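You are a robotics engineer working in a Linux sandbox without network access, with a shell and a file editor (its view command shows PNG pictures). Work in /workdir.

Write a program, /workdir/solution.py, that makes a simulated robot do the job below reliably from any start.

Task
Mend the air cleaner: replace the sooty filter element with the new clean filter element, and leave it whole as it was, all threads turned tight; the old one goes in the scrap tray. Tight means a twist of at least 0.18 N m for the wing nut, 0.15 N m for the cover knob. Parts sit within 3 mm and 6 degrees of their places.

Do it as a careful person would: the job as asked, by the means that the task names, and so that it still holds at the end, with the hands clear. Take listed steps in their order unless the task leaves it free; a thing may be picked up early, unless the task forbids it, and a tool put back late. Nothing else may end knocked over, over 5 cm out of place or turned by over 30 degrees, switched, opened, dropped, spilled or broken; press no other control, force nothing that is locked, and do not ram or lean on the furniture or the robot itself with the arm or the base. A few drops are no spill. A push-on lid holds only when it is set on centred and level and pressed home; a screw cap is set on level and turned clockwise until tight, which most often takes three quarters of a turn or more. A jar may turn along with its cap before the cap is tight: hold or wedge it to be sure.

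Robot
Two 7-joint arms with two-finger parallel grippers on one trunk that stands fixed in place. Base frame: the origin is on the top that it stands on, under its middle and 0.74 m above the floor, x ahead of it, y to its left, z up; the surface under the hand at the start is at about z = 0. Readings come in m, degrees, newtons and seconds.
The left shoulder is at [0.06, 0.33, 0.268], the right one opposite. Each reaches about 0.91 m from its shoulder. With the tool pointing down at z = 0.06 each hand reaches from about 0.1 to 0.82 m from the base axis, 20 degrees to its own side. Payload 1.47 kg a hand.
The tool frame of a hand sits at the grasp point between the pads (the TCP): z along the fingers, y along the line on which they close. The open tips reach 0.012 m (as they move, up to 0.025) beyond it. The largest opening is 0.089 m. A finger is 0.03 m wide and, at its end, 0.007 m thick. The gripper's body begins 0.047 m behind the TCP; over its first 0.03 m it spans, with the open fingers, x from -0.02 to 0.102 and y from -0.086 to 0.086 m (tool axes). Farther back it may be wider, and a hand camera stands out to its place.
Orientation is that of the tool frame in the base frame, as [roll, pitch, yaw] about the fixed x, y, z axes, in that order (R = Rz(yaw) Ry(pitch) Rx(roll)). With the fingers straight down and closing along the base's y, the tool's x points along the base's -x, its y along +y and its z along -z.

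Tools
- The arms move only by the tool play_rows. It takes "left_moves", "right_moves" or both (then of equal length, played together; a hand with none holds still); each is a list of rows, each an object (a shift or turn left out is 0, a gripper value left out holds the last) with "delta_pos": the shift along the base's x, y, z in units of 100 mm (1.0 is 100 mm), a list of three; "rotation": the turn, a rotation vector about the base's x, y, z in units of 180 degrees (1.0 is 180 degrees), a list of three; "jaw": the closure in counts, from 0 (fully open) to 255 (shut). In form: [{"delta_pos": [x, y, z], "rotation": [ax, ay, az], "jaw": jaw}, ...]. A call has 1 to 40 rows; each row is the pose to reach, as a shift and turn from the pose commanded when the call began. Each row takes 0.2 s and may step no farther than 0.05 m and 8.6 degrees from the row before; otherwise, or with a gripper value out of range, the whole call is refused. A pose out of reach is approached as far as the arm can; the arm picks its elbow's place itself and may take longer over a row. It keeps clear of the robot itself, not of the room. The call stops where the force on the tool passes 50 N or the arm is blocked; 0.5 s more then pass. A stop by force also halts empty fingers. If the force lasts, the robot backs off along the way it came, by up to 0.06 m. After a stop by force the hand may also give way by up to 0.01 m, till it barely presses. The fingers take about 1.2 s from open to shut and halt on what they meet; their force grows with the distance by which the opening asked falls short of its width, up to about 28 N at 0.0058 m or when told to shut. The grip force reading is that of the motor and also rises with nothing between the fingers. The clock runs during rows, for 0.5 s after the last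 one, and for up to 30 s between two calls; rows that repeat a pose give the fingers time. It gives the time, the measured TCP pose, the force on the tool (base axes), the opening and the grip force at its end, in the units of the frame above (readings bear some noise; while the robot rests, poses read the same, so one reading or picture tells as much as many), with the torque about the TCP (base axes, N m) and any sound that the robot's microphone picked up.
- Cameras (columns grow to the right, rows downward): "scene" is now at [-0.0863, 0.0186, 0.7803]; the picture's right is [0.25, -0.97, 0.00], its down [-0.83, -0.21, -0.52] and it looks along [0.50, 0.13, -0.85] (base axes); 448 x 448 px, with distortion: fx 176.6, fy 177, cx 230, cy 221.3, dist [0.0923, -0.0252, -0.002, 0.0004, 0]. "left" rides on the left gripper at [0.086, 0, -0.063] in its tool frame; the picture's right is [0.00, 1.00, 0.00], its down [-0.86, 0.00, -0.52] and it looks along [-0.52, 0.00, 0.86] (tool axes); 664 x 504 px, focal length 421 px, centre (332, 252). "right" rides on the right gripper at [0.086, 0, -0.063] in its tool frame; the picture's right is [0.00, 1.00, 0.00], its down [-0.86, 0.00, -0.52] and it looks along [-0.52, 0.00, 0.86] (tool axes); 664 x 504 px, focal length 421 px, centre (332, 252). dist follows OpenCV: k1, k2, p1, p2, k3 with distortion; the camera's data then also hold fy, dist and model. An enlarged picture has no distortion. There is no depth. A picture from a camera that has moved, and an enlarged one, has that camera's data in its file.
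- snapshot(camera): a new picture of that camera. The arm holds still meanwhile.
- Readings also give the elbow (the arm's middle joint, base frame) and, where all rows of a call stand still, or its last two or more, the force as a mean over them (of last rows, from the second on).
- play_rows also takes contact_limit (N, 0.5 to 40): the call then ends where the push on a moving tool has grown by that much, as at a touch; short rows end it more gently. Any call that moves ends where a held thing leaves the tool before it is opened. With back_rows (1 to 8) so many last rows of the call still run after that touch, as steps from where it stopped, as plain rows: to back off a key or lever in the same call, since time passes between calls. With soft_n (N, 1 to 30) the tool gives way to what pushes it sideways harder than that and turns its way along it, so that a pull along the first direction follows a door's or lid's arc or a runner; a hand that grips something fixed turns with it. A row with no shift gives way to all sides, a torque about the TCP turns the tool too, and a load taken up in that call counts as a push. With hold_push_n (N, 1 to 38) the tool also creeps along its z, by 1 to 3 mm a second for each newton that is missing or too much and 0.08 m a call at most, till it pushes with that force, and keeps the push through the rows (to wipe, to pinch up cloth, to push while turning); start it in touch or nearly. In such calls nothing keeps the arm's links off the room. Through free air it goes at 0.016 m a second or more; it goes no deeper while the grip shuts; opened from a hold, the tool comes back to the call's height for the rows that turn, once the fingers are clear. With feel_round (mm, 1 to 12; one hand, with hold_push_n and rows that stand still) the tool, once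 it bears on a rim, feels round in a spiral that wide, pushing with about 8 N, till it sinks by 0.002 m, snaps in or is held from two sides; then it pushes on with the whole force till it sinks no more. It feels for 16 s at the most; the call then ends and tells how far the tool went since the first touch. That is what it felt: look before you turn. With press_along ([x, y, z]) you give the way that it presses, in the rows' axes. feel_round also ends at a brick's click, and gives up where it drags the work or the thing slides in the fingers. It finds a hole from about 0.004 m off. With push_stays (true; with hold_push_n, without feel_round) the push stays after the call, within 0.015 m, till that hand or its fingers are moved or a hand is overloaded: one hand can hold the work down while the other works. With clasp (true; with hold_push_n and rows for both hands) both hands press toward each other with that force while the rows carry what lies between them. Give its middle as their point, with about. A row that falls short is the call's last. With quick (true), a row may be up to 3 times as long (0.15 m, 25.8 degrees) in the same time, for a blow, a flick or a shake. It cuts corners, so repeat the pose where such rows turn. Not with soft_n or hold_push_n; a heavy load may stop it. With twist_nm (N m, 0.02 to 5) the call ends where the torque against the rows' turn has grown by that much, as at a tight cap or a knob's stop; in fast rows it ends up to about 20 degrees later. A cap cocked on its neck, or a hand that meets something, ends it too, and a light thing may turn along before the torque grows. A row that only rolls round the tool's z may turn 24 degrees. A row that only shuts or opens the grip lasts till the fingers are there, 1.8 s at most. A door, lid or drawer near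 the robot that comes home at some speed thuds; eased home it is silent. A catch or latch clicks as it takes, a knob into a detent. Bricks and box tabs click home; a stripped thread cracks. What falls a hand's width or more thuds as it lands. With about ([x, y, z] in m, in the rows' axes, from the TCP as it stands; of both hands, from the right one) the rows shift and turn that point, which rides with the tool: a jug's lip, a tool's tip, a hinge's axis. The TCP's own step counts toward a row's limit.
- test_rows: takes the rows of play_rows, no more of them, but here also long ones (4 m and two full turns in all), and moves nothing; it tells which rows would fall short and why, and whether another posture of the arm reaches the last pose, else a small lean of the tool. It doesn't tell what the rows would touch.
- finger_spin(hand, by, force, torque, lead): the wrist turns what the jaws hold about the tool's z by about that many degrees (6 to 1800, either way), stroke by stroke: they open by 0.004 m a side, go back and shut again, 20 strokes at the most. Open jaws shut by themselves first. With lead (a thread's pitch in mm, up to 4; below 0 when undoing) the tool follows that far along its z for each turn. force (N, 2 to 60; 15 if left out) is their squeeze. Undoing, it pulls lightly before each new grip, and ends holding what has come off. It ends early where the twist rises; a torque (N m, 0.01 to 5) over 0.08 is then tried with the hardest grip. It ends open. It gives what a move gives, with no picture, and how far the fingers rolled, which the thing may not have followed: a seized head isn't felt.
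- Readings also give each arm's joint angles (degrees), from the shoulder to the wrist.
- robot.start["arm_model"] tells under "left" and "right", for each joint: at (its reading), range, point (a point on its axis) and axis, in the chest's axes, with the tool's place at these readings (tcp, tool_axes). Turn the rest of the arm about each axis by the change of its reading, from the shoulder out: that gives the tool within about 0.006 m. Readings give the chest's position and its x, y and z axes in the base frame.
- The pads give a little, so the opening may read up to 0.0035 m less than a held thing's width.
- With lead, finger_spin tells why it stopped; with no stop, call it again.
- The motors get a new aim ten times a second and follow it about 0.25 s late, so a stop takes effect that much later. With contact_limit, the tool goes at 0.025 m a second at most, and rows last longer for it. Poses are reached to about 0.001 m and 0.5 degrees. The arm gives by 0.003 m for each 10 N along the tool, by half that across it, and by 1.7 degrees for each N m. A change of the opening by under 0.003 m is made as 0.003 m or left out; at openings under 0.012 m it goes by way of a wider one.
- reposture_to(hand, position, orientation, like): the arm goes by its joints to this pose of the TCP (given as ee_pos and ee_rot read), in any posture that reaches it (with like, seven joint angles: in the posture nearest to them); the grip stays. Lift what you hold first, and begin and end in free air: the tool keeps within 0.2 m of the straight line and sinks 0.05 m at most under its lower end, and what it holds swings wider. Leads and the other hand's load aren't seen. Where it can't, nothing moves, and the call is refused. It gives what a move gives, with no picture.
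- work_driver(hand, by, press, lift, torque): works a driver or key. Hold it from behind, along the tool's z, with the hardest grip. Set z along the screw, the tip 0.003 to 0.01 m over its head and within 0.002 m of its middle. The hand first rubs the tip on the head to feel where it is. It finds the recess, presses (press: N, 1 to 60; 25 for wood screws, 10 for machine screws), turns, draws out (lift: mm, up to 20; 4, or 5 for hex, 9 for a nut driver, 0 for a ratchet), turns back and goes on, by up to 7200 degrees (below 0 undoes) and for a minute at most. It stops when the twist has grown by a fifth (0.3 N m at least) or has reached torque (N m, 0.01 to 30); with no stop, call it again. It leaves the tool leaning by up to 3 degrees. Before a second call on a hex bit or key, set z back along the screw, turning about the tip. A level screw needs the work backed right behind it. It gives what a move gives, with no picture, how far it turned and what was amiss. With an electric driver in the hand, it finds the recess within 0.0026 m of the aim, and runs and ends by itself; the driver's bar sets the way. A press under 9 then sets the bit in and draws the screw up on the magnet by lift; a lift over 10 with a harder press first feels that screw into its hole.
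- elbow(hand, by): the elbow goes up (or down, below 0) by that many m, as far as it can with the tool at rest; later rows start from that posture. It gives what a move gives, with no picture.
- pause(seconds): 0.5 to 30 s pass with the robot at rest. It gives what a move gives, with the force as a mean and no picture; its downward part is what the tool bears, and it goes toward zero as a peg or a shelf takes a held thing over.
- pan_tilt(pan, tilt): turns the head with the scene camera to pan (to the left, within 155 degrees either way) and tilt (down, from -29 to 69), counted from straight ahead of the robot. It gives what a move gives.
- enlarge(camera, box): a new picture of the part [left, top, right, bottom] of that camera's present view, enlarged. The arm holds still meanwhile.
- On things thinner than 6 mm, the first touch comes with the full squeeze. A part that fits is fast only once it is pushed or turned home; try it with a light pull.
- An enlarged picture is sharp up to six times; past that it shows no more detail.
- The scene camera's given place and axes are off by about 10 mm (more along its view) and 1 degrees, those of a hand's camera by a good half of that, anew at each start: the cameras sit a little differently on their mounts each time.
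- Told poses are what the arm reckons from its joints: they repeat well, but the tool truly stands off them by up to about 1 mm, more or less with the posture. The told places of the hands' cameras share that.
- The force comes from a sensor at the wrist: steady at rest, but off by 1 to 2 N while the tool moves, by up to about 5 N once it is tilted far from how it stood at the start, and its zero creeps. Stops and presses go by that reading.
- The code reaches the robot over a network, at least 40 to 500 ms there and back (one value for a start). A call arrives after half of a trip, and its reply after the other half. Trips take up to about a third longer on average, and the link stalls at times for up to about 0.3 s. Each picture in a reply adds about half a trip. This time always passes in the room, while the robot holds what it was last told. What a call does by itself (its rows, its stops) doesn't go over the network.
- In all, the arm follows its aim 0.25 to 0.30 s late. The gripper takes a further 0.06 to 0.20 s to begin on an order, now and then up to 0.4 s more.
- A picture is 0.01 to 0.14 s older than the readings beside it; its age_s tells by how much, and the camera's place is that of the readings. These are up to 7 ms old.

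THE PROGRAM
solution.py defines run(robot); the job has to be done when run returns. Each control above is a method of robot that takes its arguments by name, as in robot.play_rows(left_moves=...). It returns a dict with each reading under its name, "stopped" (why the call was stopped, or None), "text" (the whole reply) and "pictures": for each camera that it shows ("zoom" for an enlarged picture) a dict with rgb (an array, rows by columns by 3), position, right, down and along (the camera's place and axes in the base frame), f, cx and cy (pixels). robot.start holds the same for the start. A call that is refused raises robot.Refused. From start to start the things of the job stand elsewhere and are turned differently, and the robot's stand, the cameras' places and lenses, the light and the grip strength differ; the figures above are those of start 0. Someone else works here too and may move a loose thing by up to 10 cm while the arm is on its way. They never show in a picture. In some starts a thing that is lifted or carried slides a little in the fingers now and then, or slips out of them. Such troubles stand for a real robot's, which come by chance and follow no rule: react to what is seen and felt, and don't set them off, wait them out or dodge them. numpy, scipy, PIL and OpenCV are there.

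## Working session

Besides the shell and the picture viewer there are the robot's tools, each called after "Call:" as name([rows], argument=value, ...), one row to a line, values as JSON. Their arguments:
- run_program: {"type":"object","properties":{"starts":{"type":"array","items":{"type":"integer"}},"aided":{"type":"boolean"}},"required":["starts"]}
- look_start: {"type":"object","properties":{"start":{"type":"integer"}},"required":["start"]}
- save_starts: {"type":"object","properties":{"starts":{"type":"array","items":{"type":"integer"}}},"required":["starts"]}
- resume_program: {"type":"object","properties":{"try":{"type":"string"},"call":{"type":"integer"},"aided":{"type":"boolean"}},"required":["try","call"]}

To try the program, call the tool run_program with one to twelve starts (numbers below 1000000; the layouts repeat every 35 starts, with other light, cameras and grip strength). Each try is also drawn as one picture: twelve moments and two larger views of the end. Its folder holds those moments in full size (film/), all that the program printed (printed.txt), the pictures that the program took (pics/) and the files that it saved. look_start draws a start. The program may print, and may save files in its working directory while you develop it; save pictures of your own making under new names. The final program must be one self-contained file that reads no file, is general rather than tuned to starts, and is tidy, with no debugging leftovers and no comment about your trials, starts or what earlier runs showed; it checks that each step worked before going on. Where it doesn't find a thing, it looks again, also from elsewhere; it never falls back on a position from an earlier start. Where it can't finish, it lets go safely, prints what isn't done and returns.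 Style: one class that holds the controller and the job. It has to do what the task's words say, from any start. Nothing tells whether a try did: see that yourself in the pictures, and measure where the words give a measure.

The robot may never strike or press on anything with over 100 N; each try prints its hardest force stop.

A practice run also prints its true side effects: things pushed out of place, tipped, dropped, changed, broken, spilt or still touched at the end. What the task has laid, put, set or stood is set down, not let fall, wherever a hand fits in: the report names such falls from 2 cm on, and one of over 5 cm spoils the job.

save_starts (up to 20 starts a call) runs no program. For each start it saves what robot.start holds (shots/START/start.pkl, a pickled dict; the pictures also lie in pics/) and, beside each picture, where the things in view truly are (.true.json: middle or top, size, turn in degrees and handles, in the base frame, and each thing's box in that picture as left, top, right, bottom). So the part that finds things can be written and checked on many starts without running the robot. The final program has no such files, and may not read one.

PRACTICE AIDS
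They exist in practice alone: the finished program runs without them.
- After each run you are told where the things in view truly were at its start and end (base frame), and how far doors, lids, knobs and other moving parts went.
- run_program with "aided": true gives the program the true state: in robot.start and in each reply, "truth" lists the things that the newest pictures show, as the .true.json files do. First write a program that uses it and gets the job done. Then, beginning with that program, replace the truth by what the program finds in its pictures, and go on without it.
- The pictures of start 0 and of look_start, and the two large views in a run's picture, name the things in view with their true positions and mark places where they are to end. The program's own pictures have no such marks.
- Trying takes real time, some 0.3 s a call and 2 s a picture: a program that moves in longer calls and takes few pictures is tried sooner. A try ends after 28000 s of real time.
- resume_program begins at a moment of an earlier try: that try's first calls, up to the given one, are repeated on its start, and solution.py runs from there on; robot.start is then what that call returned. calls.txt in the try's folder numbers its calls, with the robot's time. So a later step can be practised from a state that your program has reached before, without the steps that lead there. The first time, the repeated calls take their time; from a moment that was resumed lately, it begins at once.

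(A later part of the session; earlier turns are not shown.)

```bash
cd /workdir; sed -n 40,75p runs/023_start22/out.txt | cut -c1-260; echo ...; tail -45 runs/023_start22/out.txt | cut -c1-260
```

```text
[39 82] measure cleaner shift [ 9.1 -6.5  3.8 -0.  -0.1  0.3] merit 0.90 err [ 3.   2.7 -0.  -0. ]  2.0s
[39 82] measure cleaner shift [-0.  -0.  -0.3 -0.  -0.1 -0.1] merit 0.82 err [-0.1  0.1 -0.   0.3]  0.2s
[39 82] measure cleaner shift [ 0.1  0.1 -0.5 -0.   0.   0.2] merit 0.82 err [ 0.   0.3 -0.   0.3]  0.2s
[39 82] measure cleaner shift [ 0.1  0.1 -0.4  0.  -0.1  0.1] merit 0.86 err [-0.1  0.2 -0.   0.3]  0.1s
[40 92]    play l 20  [  0.4002   0.18     0.2402 -29.9   ] w 0.0888 0.1 F [ 0.2  0.4 -0.6] Tz 0.0 q [ 11 -20  11 134   4  65 -10] 
[41 93]    play l 1  [  0.4      0.1802   0.239  -29.8   ] w 0.0888 0.0 F [ 0.3  0.3 -0.8] Tz 0.01 q [ 11 -20  11 134   4  65 -10] 
[41 93] approach left 6 -> 4 8.1s
[42 95]    play l 1  [  0.4      0.1802   0.239  -29.8   ] w 0.046 0.1 F [ 0.3  0.4 -0.7] Tz 0.0 q [ 11 -20  11 134   4  65 -10] 
[44 96]    look 11 left [  0.4      0.1802   0.239  -29.8      0.1   ]
[44 96] measure cleaner shift [-0.2  0.2 -0.2 -0.1  0.   0. ] merit 0.89 err [-0.3 -0.  -0.   0.2]  0.1s
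[44 96] measure knob shift [ 0.1  0.  -0.1  0.2  0.   0. ] merit 0.77 err [-0.3  0.  -0.1  0.4]  0.1s
[45 98]    play l 1  [  0.4002   0.1802   0.2399 -29.8   ] w 0.046 0.1 F [ 0.2  0.5 -0.6] Tz 0.0 q [ 11 -20  11 134   4  65 -10] 
[46 99]    play l 1  [  0.4002   0.1802   0.2398 -29.8   ] w 0.046 0.1 F [ 0.3  0.6 -0.6] Tz 0.0 q [ 11 -20  11 134   4  65 -10] 
[47 101]    play l 10 {'contact_limit': 6} [  0.3995   0.1799   0.1947 -29.8   ] w 0.046 0.0 F [ 0.4  0.4 -0.5] Tz 0.01 q [ 11 -17  12 140   4  57 -10] 
[48 103]    play l 1  [  0.3998   0.1802   0.1948 -29.4   ] w 0.0309 27.6 F [1.1 1.8 0. ] Tz -0.03 q [ 11 -17  12 140   4  57  -9] 
[49 105]    play l 8  [  0.3999   0.1801   0.1952 150.6   ] w 0.0309 28.1 F [ 2.1  0.2 -0.3] Tz -0.02 q [-15 -21  36 139  14  58 163] 
[50 106]    play l 1  [  0.3999   0.1801   0.1952 150.5   ] w 0.0309 27.7 F [ 3.6 -1.  -6.5] Tz 0.0 q [-15 -21  36 139  14  58 162] 
[51 108]    play l 1  [  0.3999   0.1801   0.1952 150.5   ] w 0.0309 27.5 F [ 0.7  0.1 -0.4] Tz 0.03 q [-15 -21  36 139  14  58 162] 
[52 112]    play l 11  [  0.3995   0.1803   0.1953 -29.5   ] w 0.0309 28.2 F [-0.2 -0.3 -0.1] Tz -0.02 q [ 12 -17  11 140   4  57  -9] 
[53 114]    play l 8  [  0.4004   0.18     0.1956 150.7   ] w 0.0309 28.1 F [ 3.3 -2.1 -0.5] Tz -0.03 q [-16 -21  37 139  15  59 162] 
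[54 115]    play l 1  [  0.4004   0.1801   0.1956 150.7   ] w 0.0309 27.8 F [ 6.1 -2.6 -4.9] Tz 0.01 q [-16 -21  37 139  15  59 162] 
[55 116]    play l 1  [  0.4004   0.1801   0.1956 150.7   ] w 0.0309 27.9 F [ 3.3 -1.9 -0.5] Tz -0.02 q [-16 -21  37 139  15  59 162] 
[56 121]    play l 11  [  0.3998   0.1803   0.1953 -29.5   ] w 0.0309 28.5 F [-0.2 -0.9  0.2] Tz -0.01 q [ 12 -17  12 140   4  57  -9] 
[57 123]    play l 8  [  0.4001   0.1799   0.1957 150.6   ] w 0.0309 28.2 F [ 4.  -1.1 -0.4] Tz -0.01 q [-14 -21  36 139  14  58 162] 
[58 124]    play l 1  [  0.4001   0.18     0.1957 150.6   ] w 0.0309 27.9 F [ 7.4 -2.4 -7.2] Tz 0.03 q [-14 -21  36 139  14  58 162] 
[59 125]    play l 1  [  0.4001   0.18     0.1957 150.6   ] w 0.0309 28.4 F [ 4.1 -1.6 -0.4] Tz -0.02 q [-14 -21  36 139  14  58 162] 
[60 130]    play l 11  [  0.3998   0.18     0.1957 -29.5   ] w 0.0309 28.4 F [0.2 0.5 0.2] Tz 0.03 q [ 13 -17  11 140   4  57  -9] 
[61 132]    play l 8  [  0.3997   0.1801   0.196  150.6   ] w 0.0309 28.3 F [ 1.2  0.  -0.3] Tz -0.01 q [-16 -21  37 139  15  59 162] 
[62 133]    play l 1  [  0.3997   0.1801   0.196  150.6   ] w 0.0309 27.4 F [ 4.3 -1.2 -7. ] Tz -0.01 q [-16 -21  37 139  15  59 162] 
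[63 134]    play l 1  [  0.3997   0.1801   0.196  150.5   ] w 0.0309 28.1 F [ 0.6 -0.1 -0.1] Tz 0.01 q [-16 -21  37 139  15  59 162] 
[64 139]    play l 11  [  0.3997   0.18     0.1962 -29.4   ] w 0.0309 28.5 F [ 0.9  0.3 -0.4] Tz -0.01 q [ 12 -17  11 140   4  57  -9] 
[65 141]    play l 8  [  0.3999   0.1803   0.1966 150.4   ] w 0.0309 28.0 F [ 0.8  0.  -0.7] Tz -0.02 q [-14 -21  36 139  14  59 163] 
[66 142]    play l 1  [  0.3999   0.1803   0.1966 150.4   ] w 0.0309 27.7 F [ 4.1 -0.7 -6.8] Tz -0.01 q [-14 -21  36 139  14  59 163] 
[67 143]    play l 1  [  0.3999   0.1803   0.1966 150.4   ] w 0.0309 28.0 F [ 0.6  0.5 -0.3] Tz 0.02 q [-14 -21  36 139  14  59 163] 
[68 148]    play l 11  [  0.3997   0.1803   0.1961 -29.7   ] w 0.0309 28.4 F [-0.2  0.1  0.1] Tz -0.01 q [ 13 -17  10 140   4  57  -9] 
[69 150]    play l 8  [  0.4002   0.1802   0.1965 150.5   ] w 0.0309 27.6 F [-0.1  0.2 -0.3] Tz 0.01 q [-16 -21  37 139  15  59 162] 
...
[379 714]    play l 9 {'contact_limit': 6} [ 0.5418  0.4997  0.0491 47.9   ] w 0.0743 0.0 F [ 0.4  0.3 -0.2] Tz 0.0 q [-19  23   0 119   0  38  28] 
[380 717]    play l 1  [ 0.5417  0.4999  0.0497 47.9   ] w 0.054 2.0 F [0.6 0.2 0.3] Tz -0.01 q [-19  23   0 119   0  38  28] 
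[381 719]    play l 8  [ 0.5419  0.5003  0.1299 47.9   ] w 0.0536 1.7 F [ 0.4  0.  -0.5] Tz 0.0 q [-19  14   0 116   0  50  28] 
[382 720]    play l 2  [ 0.5418  0.5002  0.1295 47.9   ] w 0.0536 1.6 F [ 0.4  0.  -0.4] Tz -0.01 q [-19  14   0 116   0  50  28] 
[382 720] approach left 2 -> 0 2.7s
[383 722]    play l 1  [ 0.5418  0.5002  0.1295 47.9   ] w 0.0748 0.1 F [ 0.3  0.1 -0.4] Tz 0.0 q [-19  14   0 116   0  50  28] 
[385 723]    look 41 left [ 0.5418  0.5002  0.1295 47.9     0.2   ]
[385 723] measure sleeve shift [0.8 0.2 0.3 0.  0.  0. ] merit 0.95 err [ 0.2  1.   0.3 -0.1]  0.3s
[386 725]    play l 1  [ 0.5422  0.5007  0.1294 47.9   ] w 0.0748 0.1 F [ 0.4  0.2 -0.1] Tz 0.0 q [-19  15   0 116   0  50  28] 
[387 726]    play l 1  [ 0.5422  0.5015  0.0944 47.9   ] w 0.0748 0.0 F [ 0.6 -0.7 -0.4] Tz -0.01 q [-19  18  -1 118   0  44  28] 
[388 728]    play l 9 {'contact_limit': 6} [ 0.542   0.5009  0.0487 47.9   ] w 0.0748 0.1 F [ 0.2 -0.3  0. ] Tz 0.0 q [-19  23  -1 119   0  38  28] 
[389 730]    play l 1  [ 0.542   0.501   0.0492 47.9   ] w 0.0531 1.6 F [-0.1 -0.3  1.3] Tz 0.01 q [-19  23  -1 119   0  38  28] 
[390 732]    play l 8  [ 0.5422  0.501   0.1286 47.9   ] w 0.0536 1.4 F [ 0.   0.1 -0.5] Tz 0.0 q [-18  14  -1 116   0  49  28] 
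[391 734]    play l 2  [ 0.5421  0.5011  0.1286 47.9   ] w 0.0531 1.8 F [ 0.1  0.1 -0.4] Tz 0.0 q [-18  14  -1 116   0  49  28] 
[391 734] approach left 2 -> 0 3.0s
[392 735]    play l 1  [ 0.5421  0.5011  0.1285 47.9   ] w 0.0752 0.2 F [ 0.1  0.1 -0.3] Tz 0.01 q [-18  14  -1 116   0  49  28] heard: thud
[394 736]    look 42 left [ 0.5421  0.5011  0.1286 47.9    -0.2   ]
[394 736] measure sleeve shift [-0.3  2.4  0.3 -0.3  0.   0. ] merit 0.96 err [0.2 0.6 0.3 0.6]  0.4s
[395 738]    play l 1  [ 0.5408  0.5029  0.1297 47.9   ] w 0.0752 0.1 F [ 0.   0.1 -0.4] Tz 0.0 q [-19  14  -1 116   0  50  28] 
[396 739]    play l 1  [ 0.5401  0.5025  0.0942 47.9   ] w 0.0752 0.0 F [ 0.5  0.  -0.1] Tz 0.0 q [-18  18  -1 118   1  45  28] 
[397 742]    play l 9 {'contact_limit': 6} [ 0.5403  0.5027  0.049  47.9   ] w 0.0752 0.1 F [ 0.3 -0.2 -0.2] Tz 0.0 q [-18  23  -1 119   1  39  27] 
[398 744]    play l 1  [ 0.5404  0.503   0.0495 47.9   ] w 0.0504 1.5 F [-0.1 -0.1  1.4] Tz 0.0 q [-18  23  -1 119   1  39  27] 
[399 745]    play l 1  [ 0.5404  0.503   0.0494 47.9   ] w 0.0743 0.1 F [0.3 0.  0. ] Tz 0.0 q [-18  23  -1 119   1  39  27] 
[400 746]    play l 2  [ 0.5402  0.503   0.1298 47.8   ] w 0.0743 0.1 F [ 0.3  0.1 -0.2] Tz 0.01 q [-18  14  -2 116   1  50  28] 
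[401 748]    play l 2  [ 0.54    0.5029  0.1296 47.8   ] w 0.0743 0.0 F [ 0.3 -0.1 -0.2] Tz 0.0 q [-18  14  -2 116   1  50  28] 
[401 748] approach left 2 -> 0 1.3s
[402 749]    play l 1  [ 0.54    0.5029  0.1296 47.8   ] w 0.0743 0.0 F [ 0.2 -0.1 -0.2] Tz 0.0 q [-18  14  -2 116   1  50  28] 
[404 750]    look 43 left [ 0.54    0.5029  0.1296 47.8     0.1   ]
[404 750] measure sleeve shift [-0.2  0.3  0.2  0.   0.   0. ] merit 0.95 err [-0.1  0.7  0.2  0.6]  0.4s
[405 752]    play l 1  [ 0.5399  0.5027  0.1285 47.3   ] w 0.0743 0.0 F [ 0.2  0.2 -0.2] Tz 0.0 q [-18  14  -2 116   1  50  27] 
[406 753]    play l 1  [ 0.5401  0.5027  0.0943 47.3   ] w 0.0743 0.0 F [0.5 0.5 0.2] Tz 0.01 q [-18  18  -2 118   1  45  27] 
[407 756]    play l 9 {'contact_limit': 6} [ 0.5405  0.5025  0.0485 47.3   ] w 0.0743 0.0 F [ 0.4  0.  -0.3] Tz 0.01 q [-18  23  -2 119   1  38  27] 
[408 757]    play l 1  [ 0.5403  0.5024  0.0487 47.3   ] w 0.0536 1.7 F [ 0.6  0.1 -0.2] Tz 0.01 q [-18  23  -2 119   1  38  27] 
[409 760]    play l 8  [ 0.5395  0.5025  0.1286 47.3   ] w 0.0531 1.5 F [ 0.1  0.3 -0.1] Tz 0.0 q [-18  14  -2 116   1  50  27] 
[410 761]    play l 2  [ 0.5396  0.5024  0.1286 47.3   ] w 0.0531 1.6 F [ 0.2  0.3 -0.1] Tz 0.0 q [-18  14  -2 116   1  50  27] 
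[410 761] approach left 2 -> 0 1.5s
[411 763]    play l 1  [ 0.5396  0.5024  0.1286 47.3   ] w 0.0752 0.1 F [0.2 0.3 0. ] Tz 0.0 q [-18  14  -2 116   1  50  27] 
[413 764]    look 44 left [ 0.5396  0.5024  0.1286 47.3     0.1   ]
[413 764] measure sleeve shift [ 0.  -0.   0.3  0.4  0.   0. ] merit 0.95 err [-0.5  0.4  0.3  0.7]  0.4s
[414 766]    play l 1  [ 0.5396  0.5024  0.1286 47.3   ] w 0.0752 0.1 F [0.3 0.4 0. ] Tz -0.01 q [-18  14  -2 116   1  50  27] 
[415 767]    play l 1  [ 0.5395  0.502   0.0943 47.3   ] w 0.0752 0.2 F [0.5 0.3 0.1] Tz 0.0 q [-18  18  -2 118   1  45  27] 
[416 770]    play l 9 {'contact_limit': 6} [ 0.5399  0.5023  0.0492 47.3   ] w 0.0752 0.1 F [ 0.6  0.2 -0.5] Tz 0.0 q [-20  23   0 119   0  38  28] 
[417 771]    play l 1  [ 0.5398  0.5022  0.0493 47.3   ] w 0.054 1.9 F [0.5 0.1 0.1] Tz 0.01 q [-20  23   0 119   0  38  28] 
[418 773]    play l 8  [ 0.539   0.5022  0.1292 47.3   ] w 0.0531 0.1 F [ 0.1  0.5 -0.1] Tz 0.0 q [-20  14   0 116   0  50  27] 
GAVE UP the sleeve could not be moved to its place
```

```bash
cd /workdir; tail -3 runs/023_start22/calls.txt | cut -c1-300; cat runs/023_start22/printed.txt | tail; grep -h "w 0.05[0-9]* [0-9]\.[0-9] " runs/023_start33/out.txt runs/024_start33/out.txt | cut -c1-220 | tail -50
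```

```text
416 769.6 s play_rows
417 771.0 s play_rows
418 773.4 s play_rows
[378 664]    play r 8  [ 0.2987  0.2694  0.1291 45.9   ] w 0.0536 1.7 F [-0.2  1.3  0.4] Tz 0.0 q [ 57  41  17  76 -12  64  29] 
[379 665]    play r 2  [ 0.2986  0.2694  0.1289 45.9   ] w 0.0536 1.6 F [0.  1.4 0.2] Tz 0.01 q [ 57  41  17  76 -12  64  29] 
[386 676]    play r 1  [ 0.2993  0.2691  0.0496 45.9   ] w 0.0527 1.3 F [0.2 1.2 2. ] Tz 0.01 q [ 57  47  16  80 -14  55  30] 
[387 678]    play r 8  [ 0.2994  0.2689  0.1288 45.9   ] w 0.0527 1.3 F [-0.1  1.1  0.3] Tz 0.01 q [ 57  41  17  77 -12  64  29] 
[388 679]    play r 2  [ 0.2994  0.269   0.129  45.9   ] w 0.0527 2.1 F [0.  1.2 0.4] Tz 0.0 q [ 57  41  17  76 -12  64  29] 
[395 689]    play r 1  [ 0.2994  0.2689  0.0497 45.9   ] w 0.0531 1.7 F [-0.1  0.8  2.3] Tz 0.0 q [ 57  47  16  80 -14  55  30] 
[396 692]    play r 8  [ 0.2994  0.2682  0.1282 45.9   ] w 0.0531 1.6 F [0.  1.  0.1] Tz 0.0 q [ 56  41  17  77 -12  64  29] 
[317 571]    play r 1  [ 0.3007  0.2705  0.0496 44.9   ] w 0.0521 4.4 F [-0.5  0.4  2.4] Tz 0.02 q [ 56  47  16  79 -14  55  31] 
[320 574]    play r 8  [ 0.3004  0.2704  0.0567 44.8   ] w 0.0536 1.5 F [0.  1.3 0.2] Tz 0.0 q [ 56  47  16  79 -14  57  31] stopped in row 1 (right hand): the held thing left the tool; the commanded pose is now the meas
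[321 575]    play r 3  [ 0.4     0.27    0.0568 64.9   ] w 0.0536 1.7 F [0.2 1.4 0.7] Tz 0.01 q [ 50  58  18  59 -17  65   3] 
[322 577]    play r 3  [ 0.2999  0.27    0.0566 44.9   ] w 0.0536 1.6 F [-0.2  1.4  0.2] Tz 0.01 q [ 56  47  16  79 -14  56  31] 
[325 580]    play r 1 {'contact_limit': 4} [ 0.3005  0.2702  0.0554 44.9   ] w 0.0536 1.9 F [-0.3  1.3  0.3] Tz 0.01 q [ 56  47  16  79 -14  56  31] 
[326 582]    play r 6 {'contact_limit': 3} [ 0.3007  0.2707  0.0499 44.9   ] w 0.0536 1.0 F [0.  1.3 0.4] Tz 0.01 q [ 57  47  16  79 -14  56  31] stopped in row 5 (right hand): the force on the tool changed by as much as
[337 596]    play r 1  [ 0.3008  0.2704  0.0486 45.    ] w 0.0596 0.0 F [0.1 1.2 0.4] Tz 0.0 q [ 57  48  16  79 -14  55  31] 
[338 597]    play r 1  [ 0.3008  0.2708  0.049  45.    ] w 0.0517 1.8 F [0.1 1.3 2. ] Tz 0.01 q [ 57  48  16  79 -14  55  31] 
[341 602]    play r 8  [ 0.3007  0.2704  0.1285 45.    ] w 0.0512 1.6 F [0.1 1.3 0.1] Tz 0.0 q [ 56  42  17  76 -12  64  30] 
[342 603]    play r 3  [ 0.4007  0.2705  0.1293 65.2   ] w 0.0512 2.0 F [-0.5  1.3  0.5] Tz 0.01 q [ 51  54  19  54 -15  74   1] 
[343 604]    play r 3  [ 0.301   0.2706  0.1288 45.1   ] w 0.0517 2.1 F [0.1 1.5 0.5] Tz 0.0 q [ 56  42  17  76 -12  64  30] 
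[346 609]    play r 2  [ 0.3005  0.2707  0.0689 45.2   ] w 0.0512 1.3 F [0.  1.5 0.2] Tz 0.01 q [ 57  46  16  79 -13  58  30] 
[347 610]    play r 4 {'contact_limit': 4} [ 0.3006  0.2708  0.0549 45.2   ] w 0.0512 1.5 F [0.2 1.4 0.1] Tz 0.01 q [ 57  47  16  79 -14  56  30] 
[348 612]    play r 6 {'contact_limit': 3} [ 0.3008  0.2709  0.0481 45.2   ] w 0.0512 1.8 F [-0.1  1.2  0.1] Tz 0.01 q [ 57  48  16  79 -14  55  30] stopped in row 6 (right hand): the force on the tool changed by as much
[360 628]    play r 1  [ 0.3007  0.271   0.0496 45.2   ] w 0.05 2.0 F [-0.1  1.6  1.8] Tz 0.0 q [ 57  47  16  79 -14  55  30] 
[363 633]    play r 8  [ 0.3001  0.2705  0.1294 45.2   ] w 0.05 1.8 F [0.1 1.3 0.4] Tz 0.0 q [ 56  41  17  76 -12  64  29] 
[364 634]    play r 3  [ 0.4003  0.2702  0.1291 65.5   ] w 0.05 2.0 F [-0.3  1.4  0.5] Tz 0.0 q [ 51  54  18  55 -15  74   1] 
[365 635]    play r 3  [ 0.3008  0.2701  0.1295 45.5   ] w 0.05 1.2 F [-0.1  1.4  0.4] Tz 0.01 q [ 57  41  17  76 -12  65  29] 
[368 639]    play r 2  [ 0.3005  0.2714  0.069  45.6   ] w 0.05 2.1 F [0.1 1.5 0.6] Tz 0.0 q [ 57  46  16  78 -13  58  30] 
[369 641]    play r 4 {'contact_limit': 4} [ 0.3006  0.2708  0.0543 45.6   ] w 0.05 1.7 F [-0.2  1.6  0.3] Tz 0.01 q [ 57  47  15  79 -14  56  30] 
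[370 642]    play r 6 {'contact_limit': 3} [ 0.3004  0.2704  0.0479 45.6   ] w 0.05 1.9 F [0.1 1.4 0.5] Tz 0.01 q [ 57  48  15  79 -14  55  30] stopped in row 6 (right hand): the force on the tool changed by as much as w
[381 656]    play r 1  [ 0.3008  0.271   0.05   45.8   ] w 0.0517 2.0 F [0.1 1.2 1.6] Tz -0.01 q [ 57  47  15  79 -14  55  30] 
[384 660]    play r 8  [ 0.3     0.2709  0.1293 45.8   ] w 0.0517 1.7 F [-0.2  1.3  0.2] Tz 0.01 q [ 57  41  16  76 -12  64  29] 
[385 661]    play r 3  [ 0.4004  0.2709  0.1291 65.8   ] w 0.0517 2.2 F [-0.5  1.4  0.2] Tz -0.01 q [ 51  54  18  55 -15  73   1] 
[386 663]    play r 3  [ 0.3     0.2705  0.1291 45.8   ] w 0.0517 1.8 F [0.1 1.2 0.5] Tz 0.0 q [ 57  41  16  76 -12  64  29] 
[389 666]    play r 2  [ 0.3006  0.2713  0.0698 45.9   ] w 0.0517 2.4 F [0.  1.1 0.5] Tz 0.01 q [ 57  46  15  79 -13  58  30] 
[390 668]    play r 4 {'contact_limit': 4} [ 0.2999  0.271   0.0554 45.9   ] w 0.0517 1.9 F [0.  1.3 0.4] Tz 0.0 q [ 58  47  15  79 -14  56  30] 
[391 670]    play r 6 {'contact_limit': 3} [ 0.3003  0.2713  0.0505 45.9   ] w 0.0517 1.3 F [-0.1  0.9  0.3] Tz 0.0 q [ 58  47  15  79 -14  55  30] stopped in row 5 (right hand): the force on the tool changed by as much 
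[402 685]    play r 1  [ 0.301   0.2704  0.049  45.6   ] w 0.05 2.6 F [-0.1  1.1  1.1] Tz 0.0 q [ 57  47  15  79 -13  55  30] 
[405 689]    play r 8  [ 0.3013  0.2709  0.1292 45.6   ] w 0.05 1.9 F [-0.2  1.1  0.4] Tz 0.0 q [ 57  41  16  76 -12  64  29] 
[406 690]    play r 3  [ 0.4008  0.2708  0.1288 65.9   ] w 0.05 1.7 F [0.  1.2 0.2] Tz 0.01 q [ 52  54  18  54 -15  74   0] 
[407 692]    play r 3  [ 0.3018  0.2704  0.129  45.7   ] w 0.05 2.0 F [0.4 1.4 0.3] Tz 0.01 q [ 57  41  16  76 -12  65  29] 
[410 695]    play r 2  [ 0.3013  0.2704  0.0695 45.5   ] w 0.05 1.6 F [0.  1.  0.4] Tz 0.0 q [ 58  46  15  79 -13  58  30] 
[411 697]    play r 4 {'contact_limit': 4} [ 0.301   0.2707  0.055  45.4   ] w 0.05 1.6 F [0.2 1.3 0.4] Tz 0.01 q [ 58  47  15  79 -13  56  30] 
[412 699]    play r 6 {'contact_limit': 3} [ 0.301   0.271   0.0483 45.5   ] w 0.05 2.3 F [0.3 1.2 0.6] Tz 0.01 q [ 58  48  15  79 -13  55  30] stopped in row 6 (right hand): the force on the tool changed by as much as w
[423 712]    play r 1  [ 0.3007  0.2703  0.0492 45.5   ] w 0.0596 0.1 F [0.2 1.2 0.3] Tz 0.0 q [ 58  47  15  79 -13  55  30] 
[445 742]    play r 1  [ 0.3011  0.2699  0.0484 46.2   ] w 0.0596 0.1 F [0.2 1.2 0.3] Tz 0.0 q [ 58  47  15  80 -14  55  30] 
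[446 743]    play r 1  [ 0.301   0.27    0.0491 46.2   ] w 0.0521 4.1 F [0.4 1.2 0.5] Tz 0.01 q [ 58  47  15  80 -14  55  30] 
[449 746]    play r 8  [ 0.3012  0.2699  0.056  46.2   ] w 0.0531 1.4 F [0.2 0.8 0.1] Tz 0.0 q [ 58  46  15  80 -13  56  29] stopped in row 1 (right hand): the held thing left the tool; the commanded pose is now the meas
[450 748]    play r 3  [ 0.4003  0.2701  0.0557 66.2   ] w 0.0531 1.6 F [-0.1  1.1  0.2] Tz 0.01 q [ 51  58  17  60 -16  64   1] 
[451 749]    play r 3  [ 0.3008  0.2699  0.0562 46.    ] w 0.0531 1.8 F [0.  0.9 0.3] Tz 0.0 q [ 58  46  15  80 -13  55  29] 
[454 753]    play r 1 {'contact_limit': 4} [ 0.3012  0.2697  0.0558 46.1   ] w 0.0531 1.3 F [0.4 1.  0.2] Tz 0.0 q [ 57  46  15  80 -13  55  29] 
[455 754]    play r 6 {'contact_limit': 3} [ 0.3013  0.2698  0.0502 46.    ] w 0.0531 1.7 F [0.5 0.9 0.3] Tz 0.01 q [ 58  47  15  80 -13  54  29] stopped in row 5 (right hand): the force on the tool changed by as much as
```

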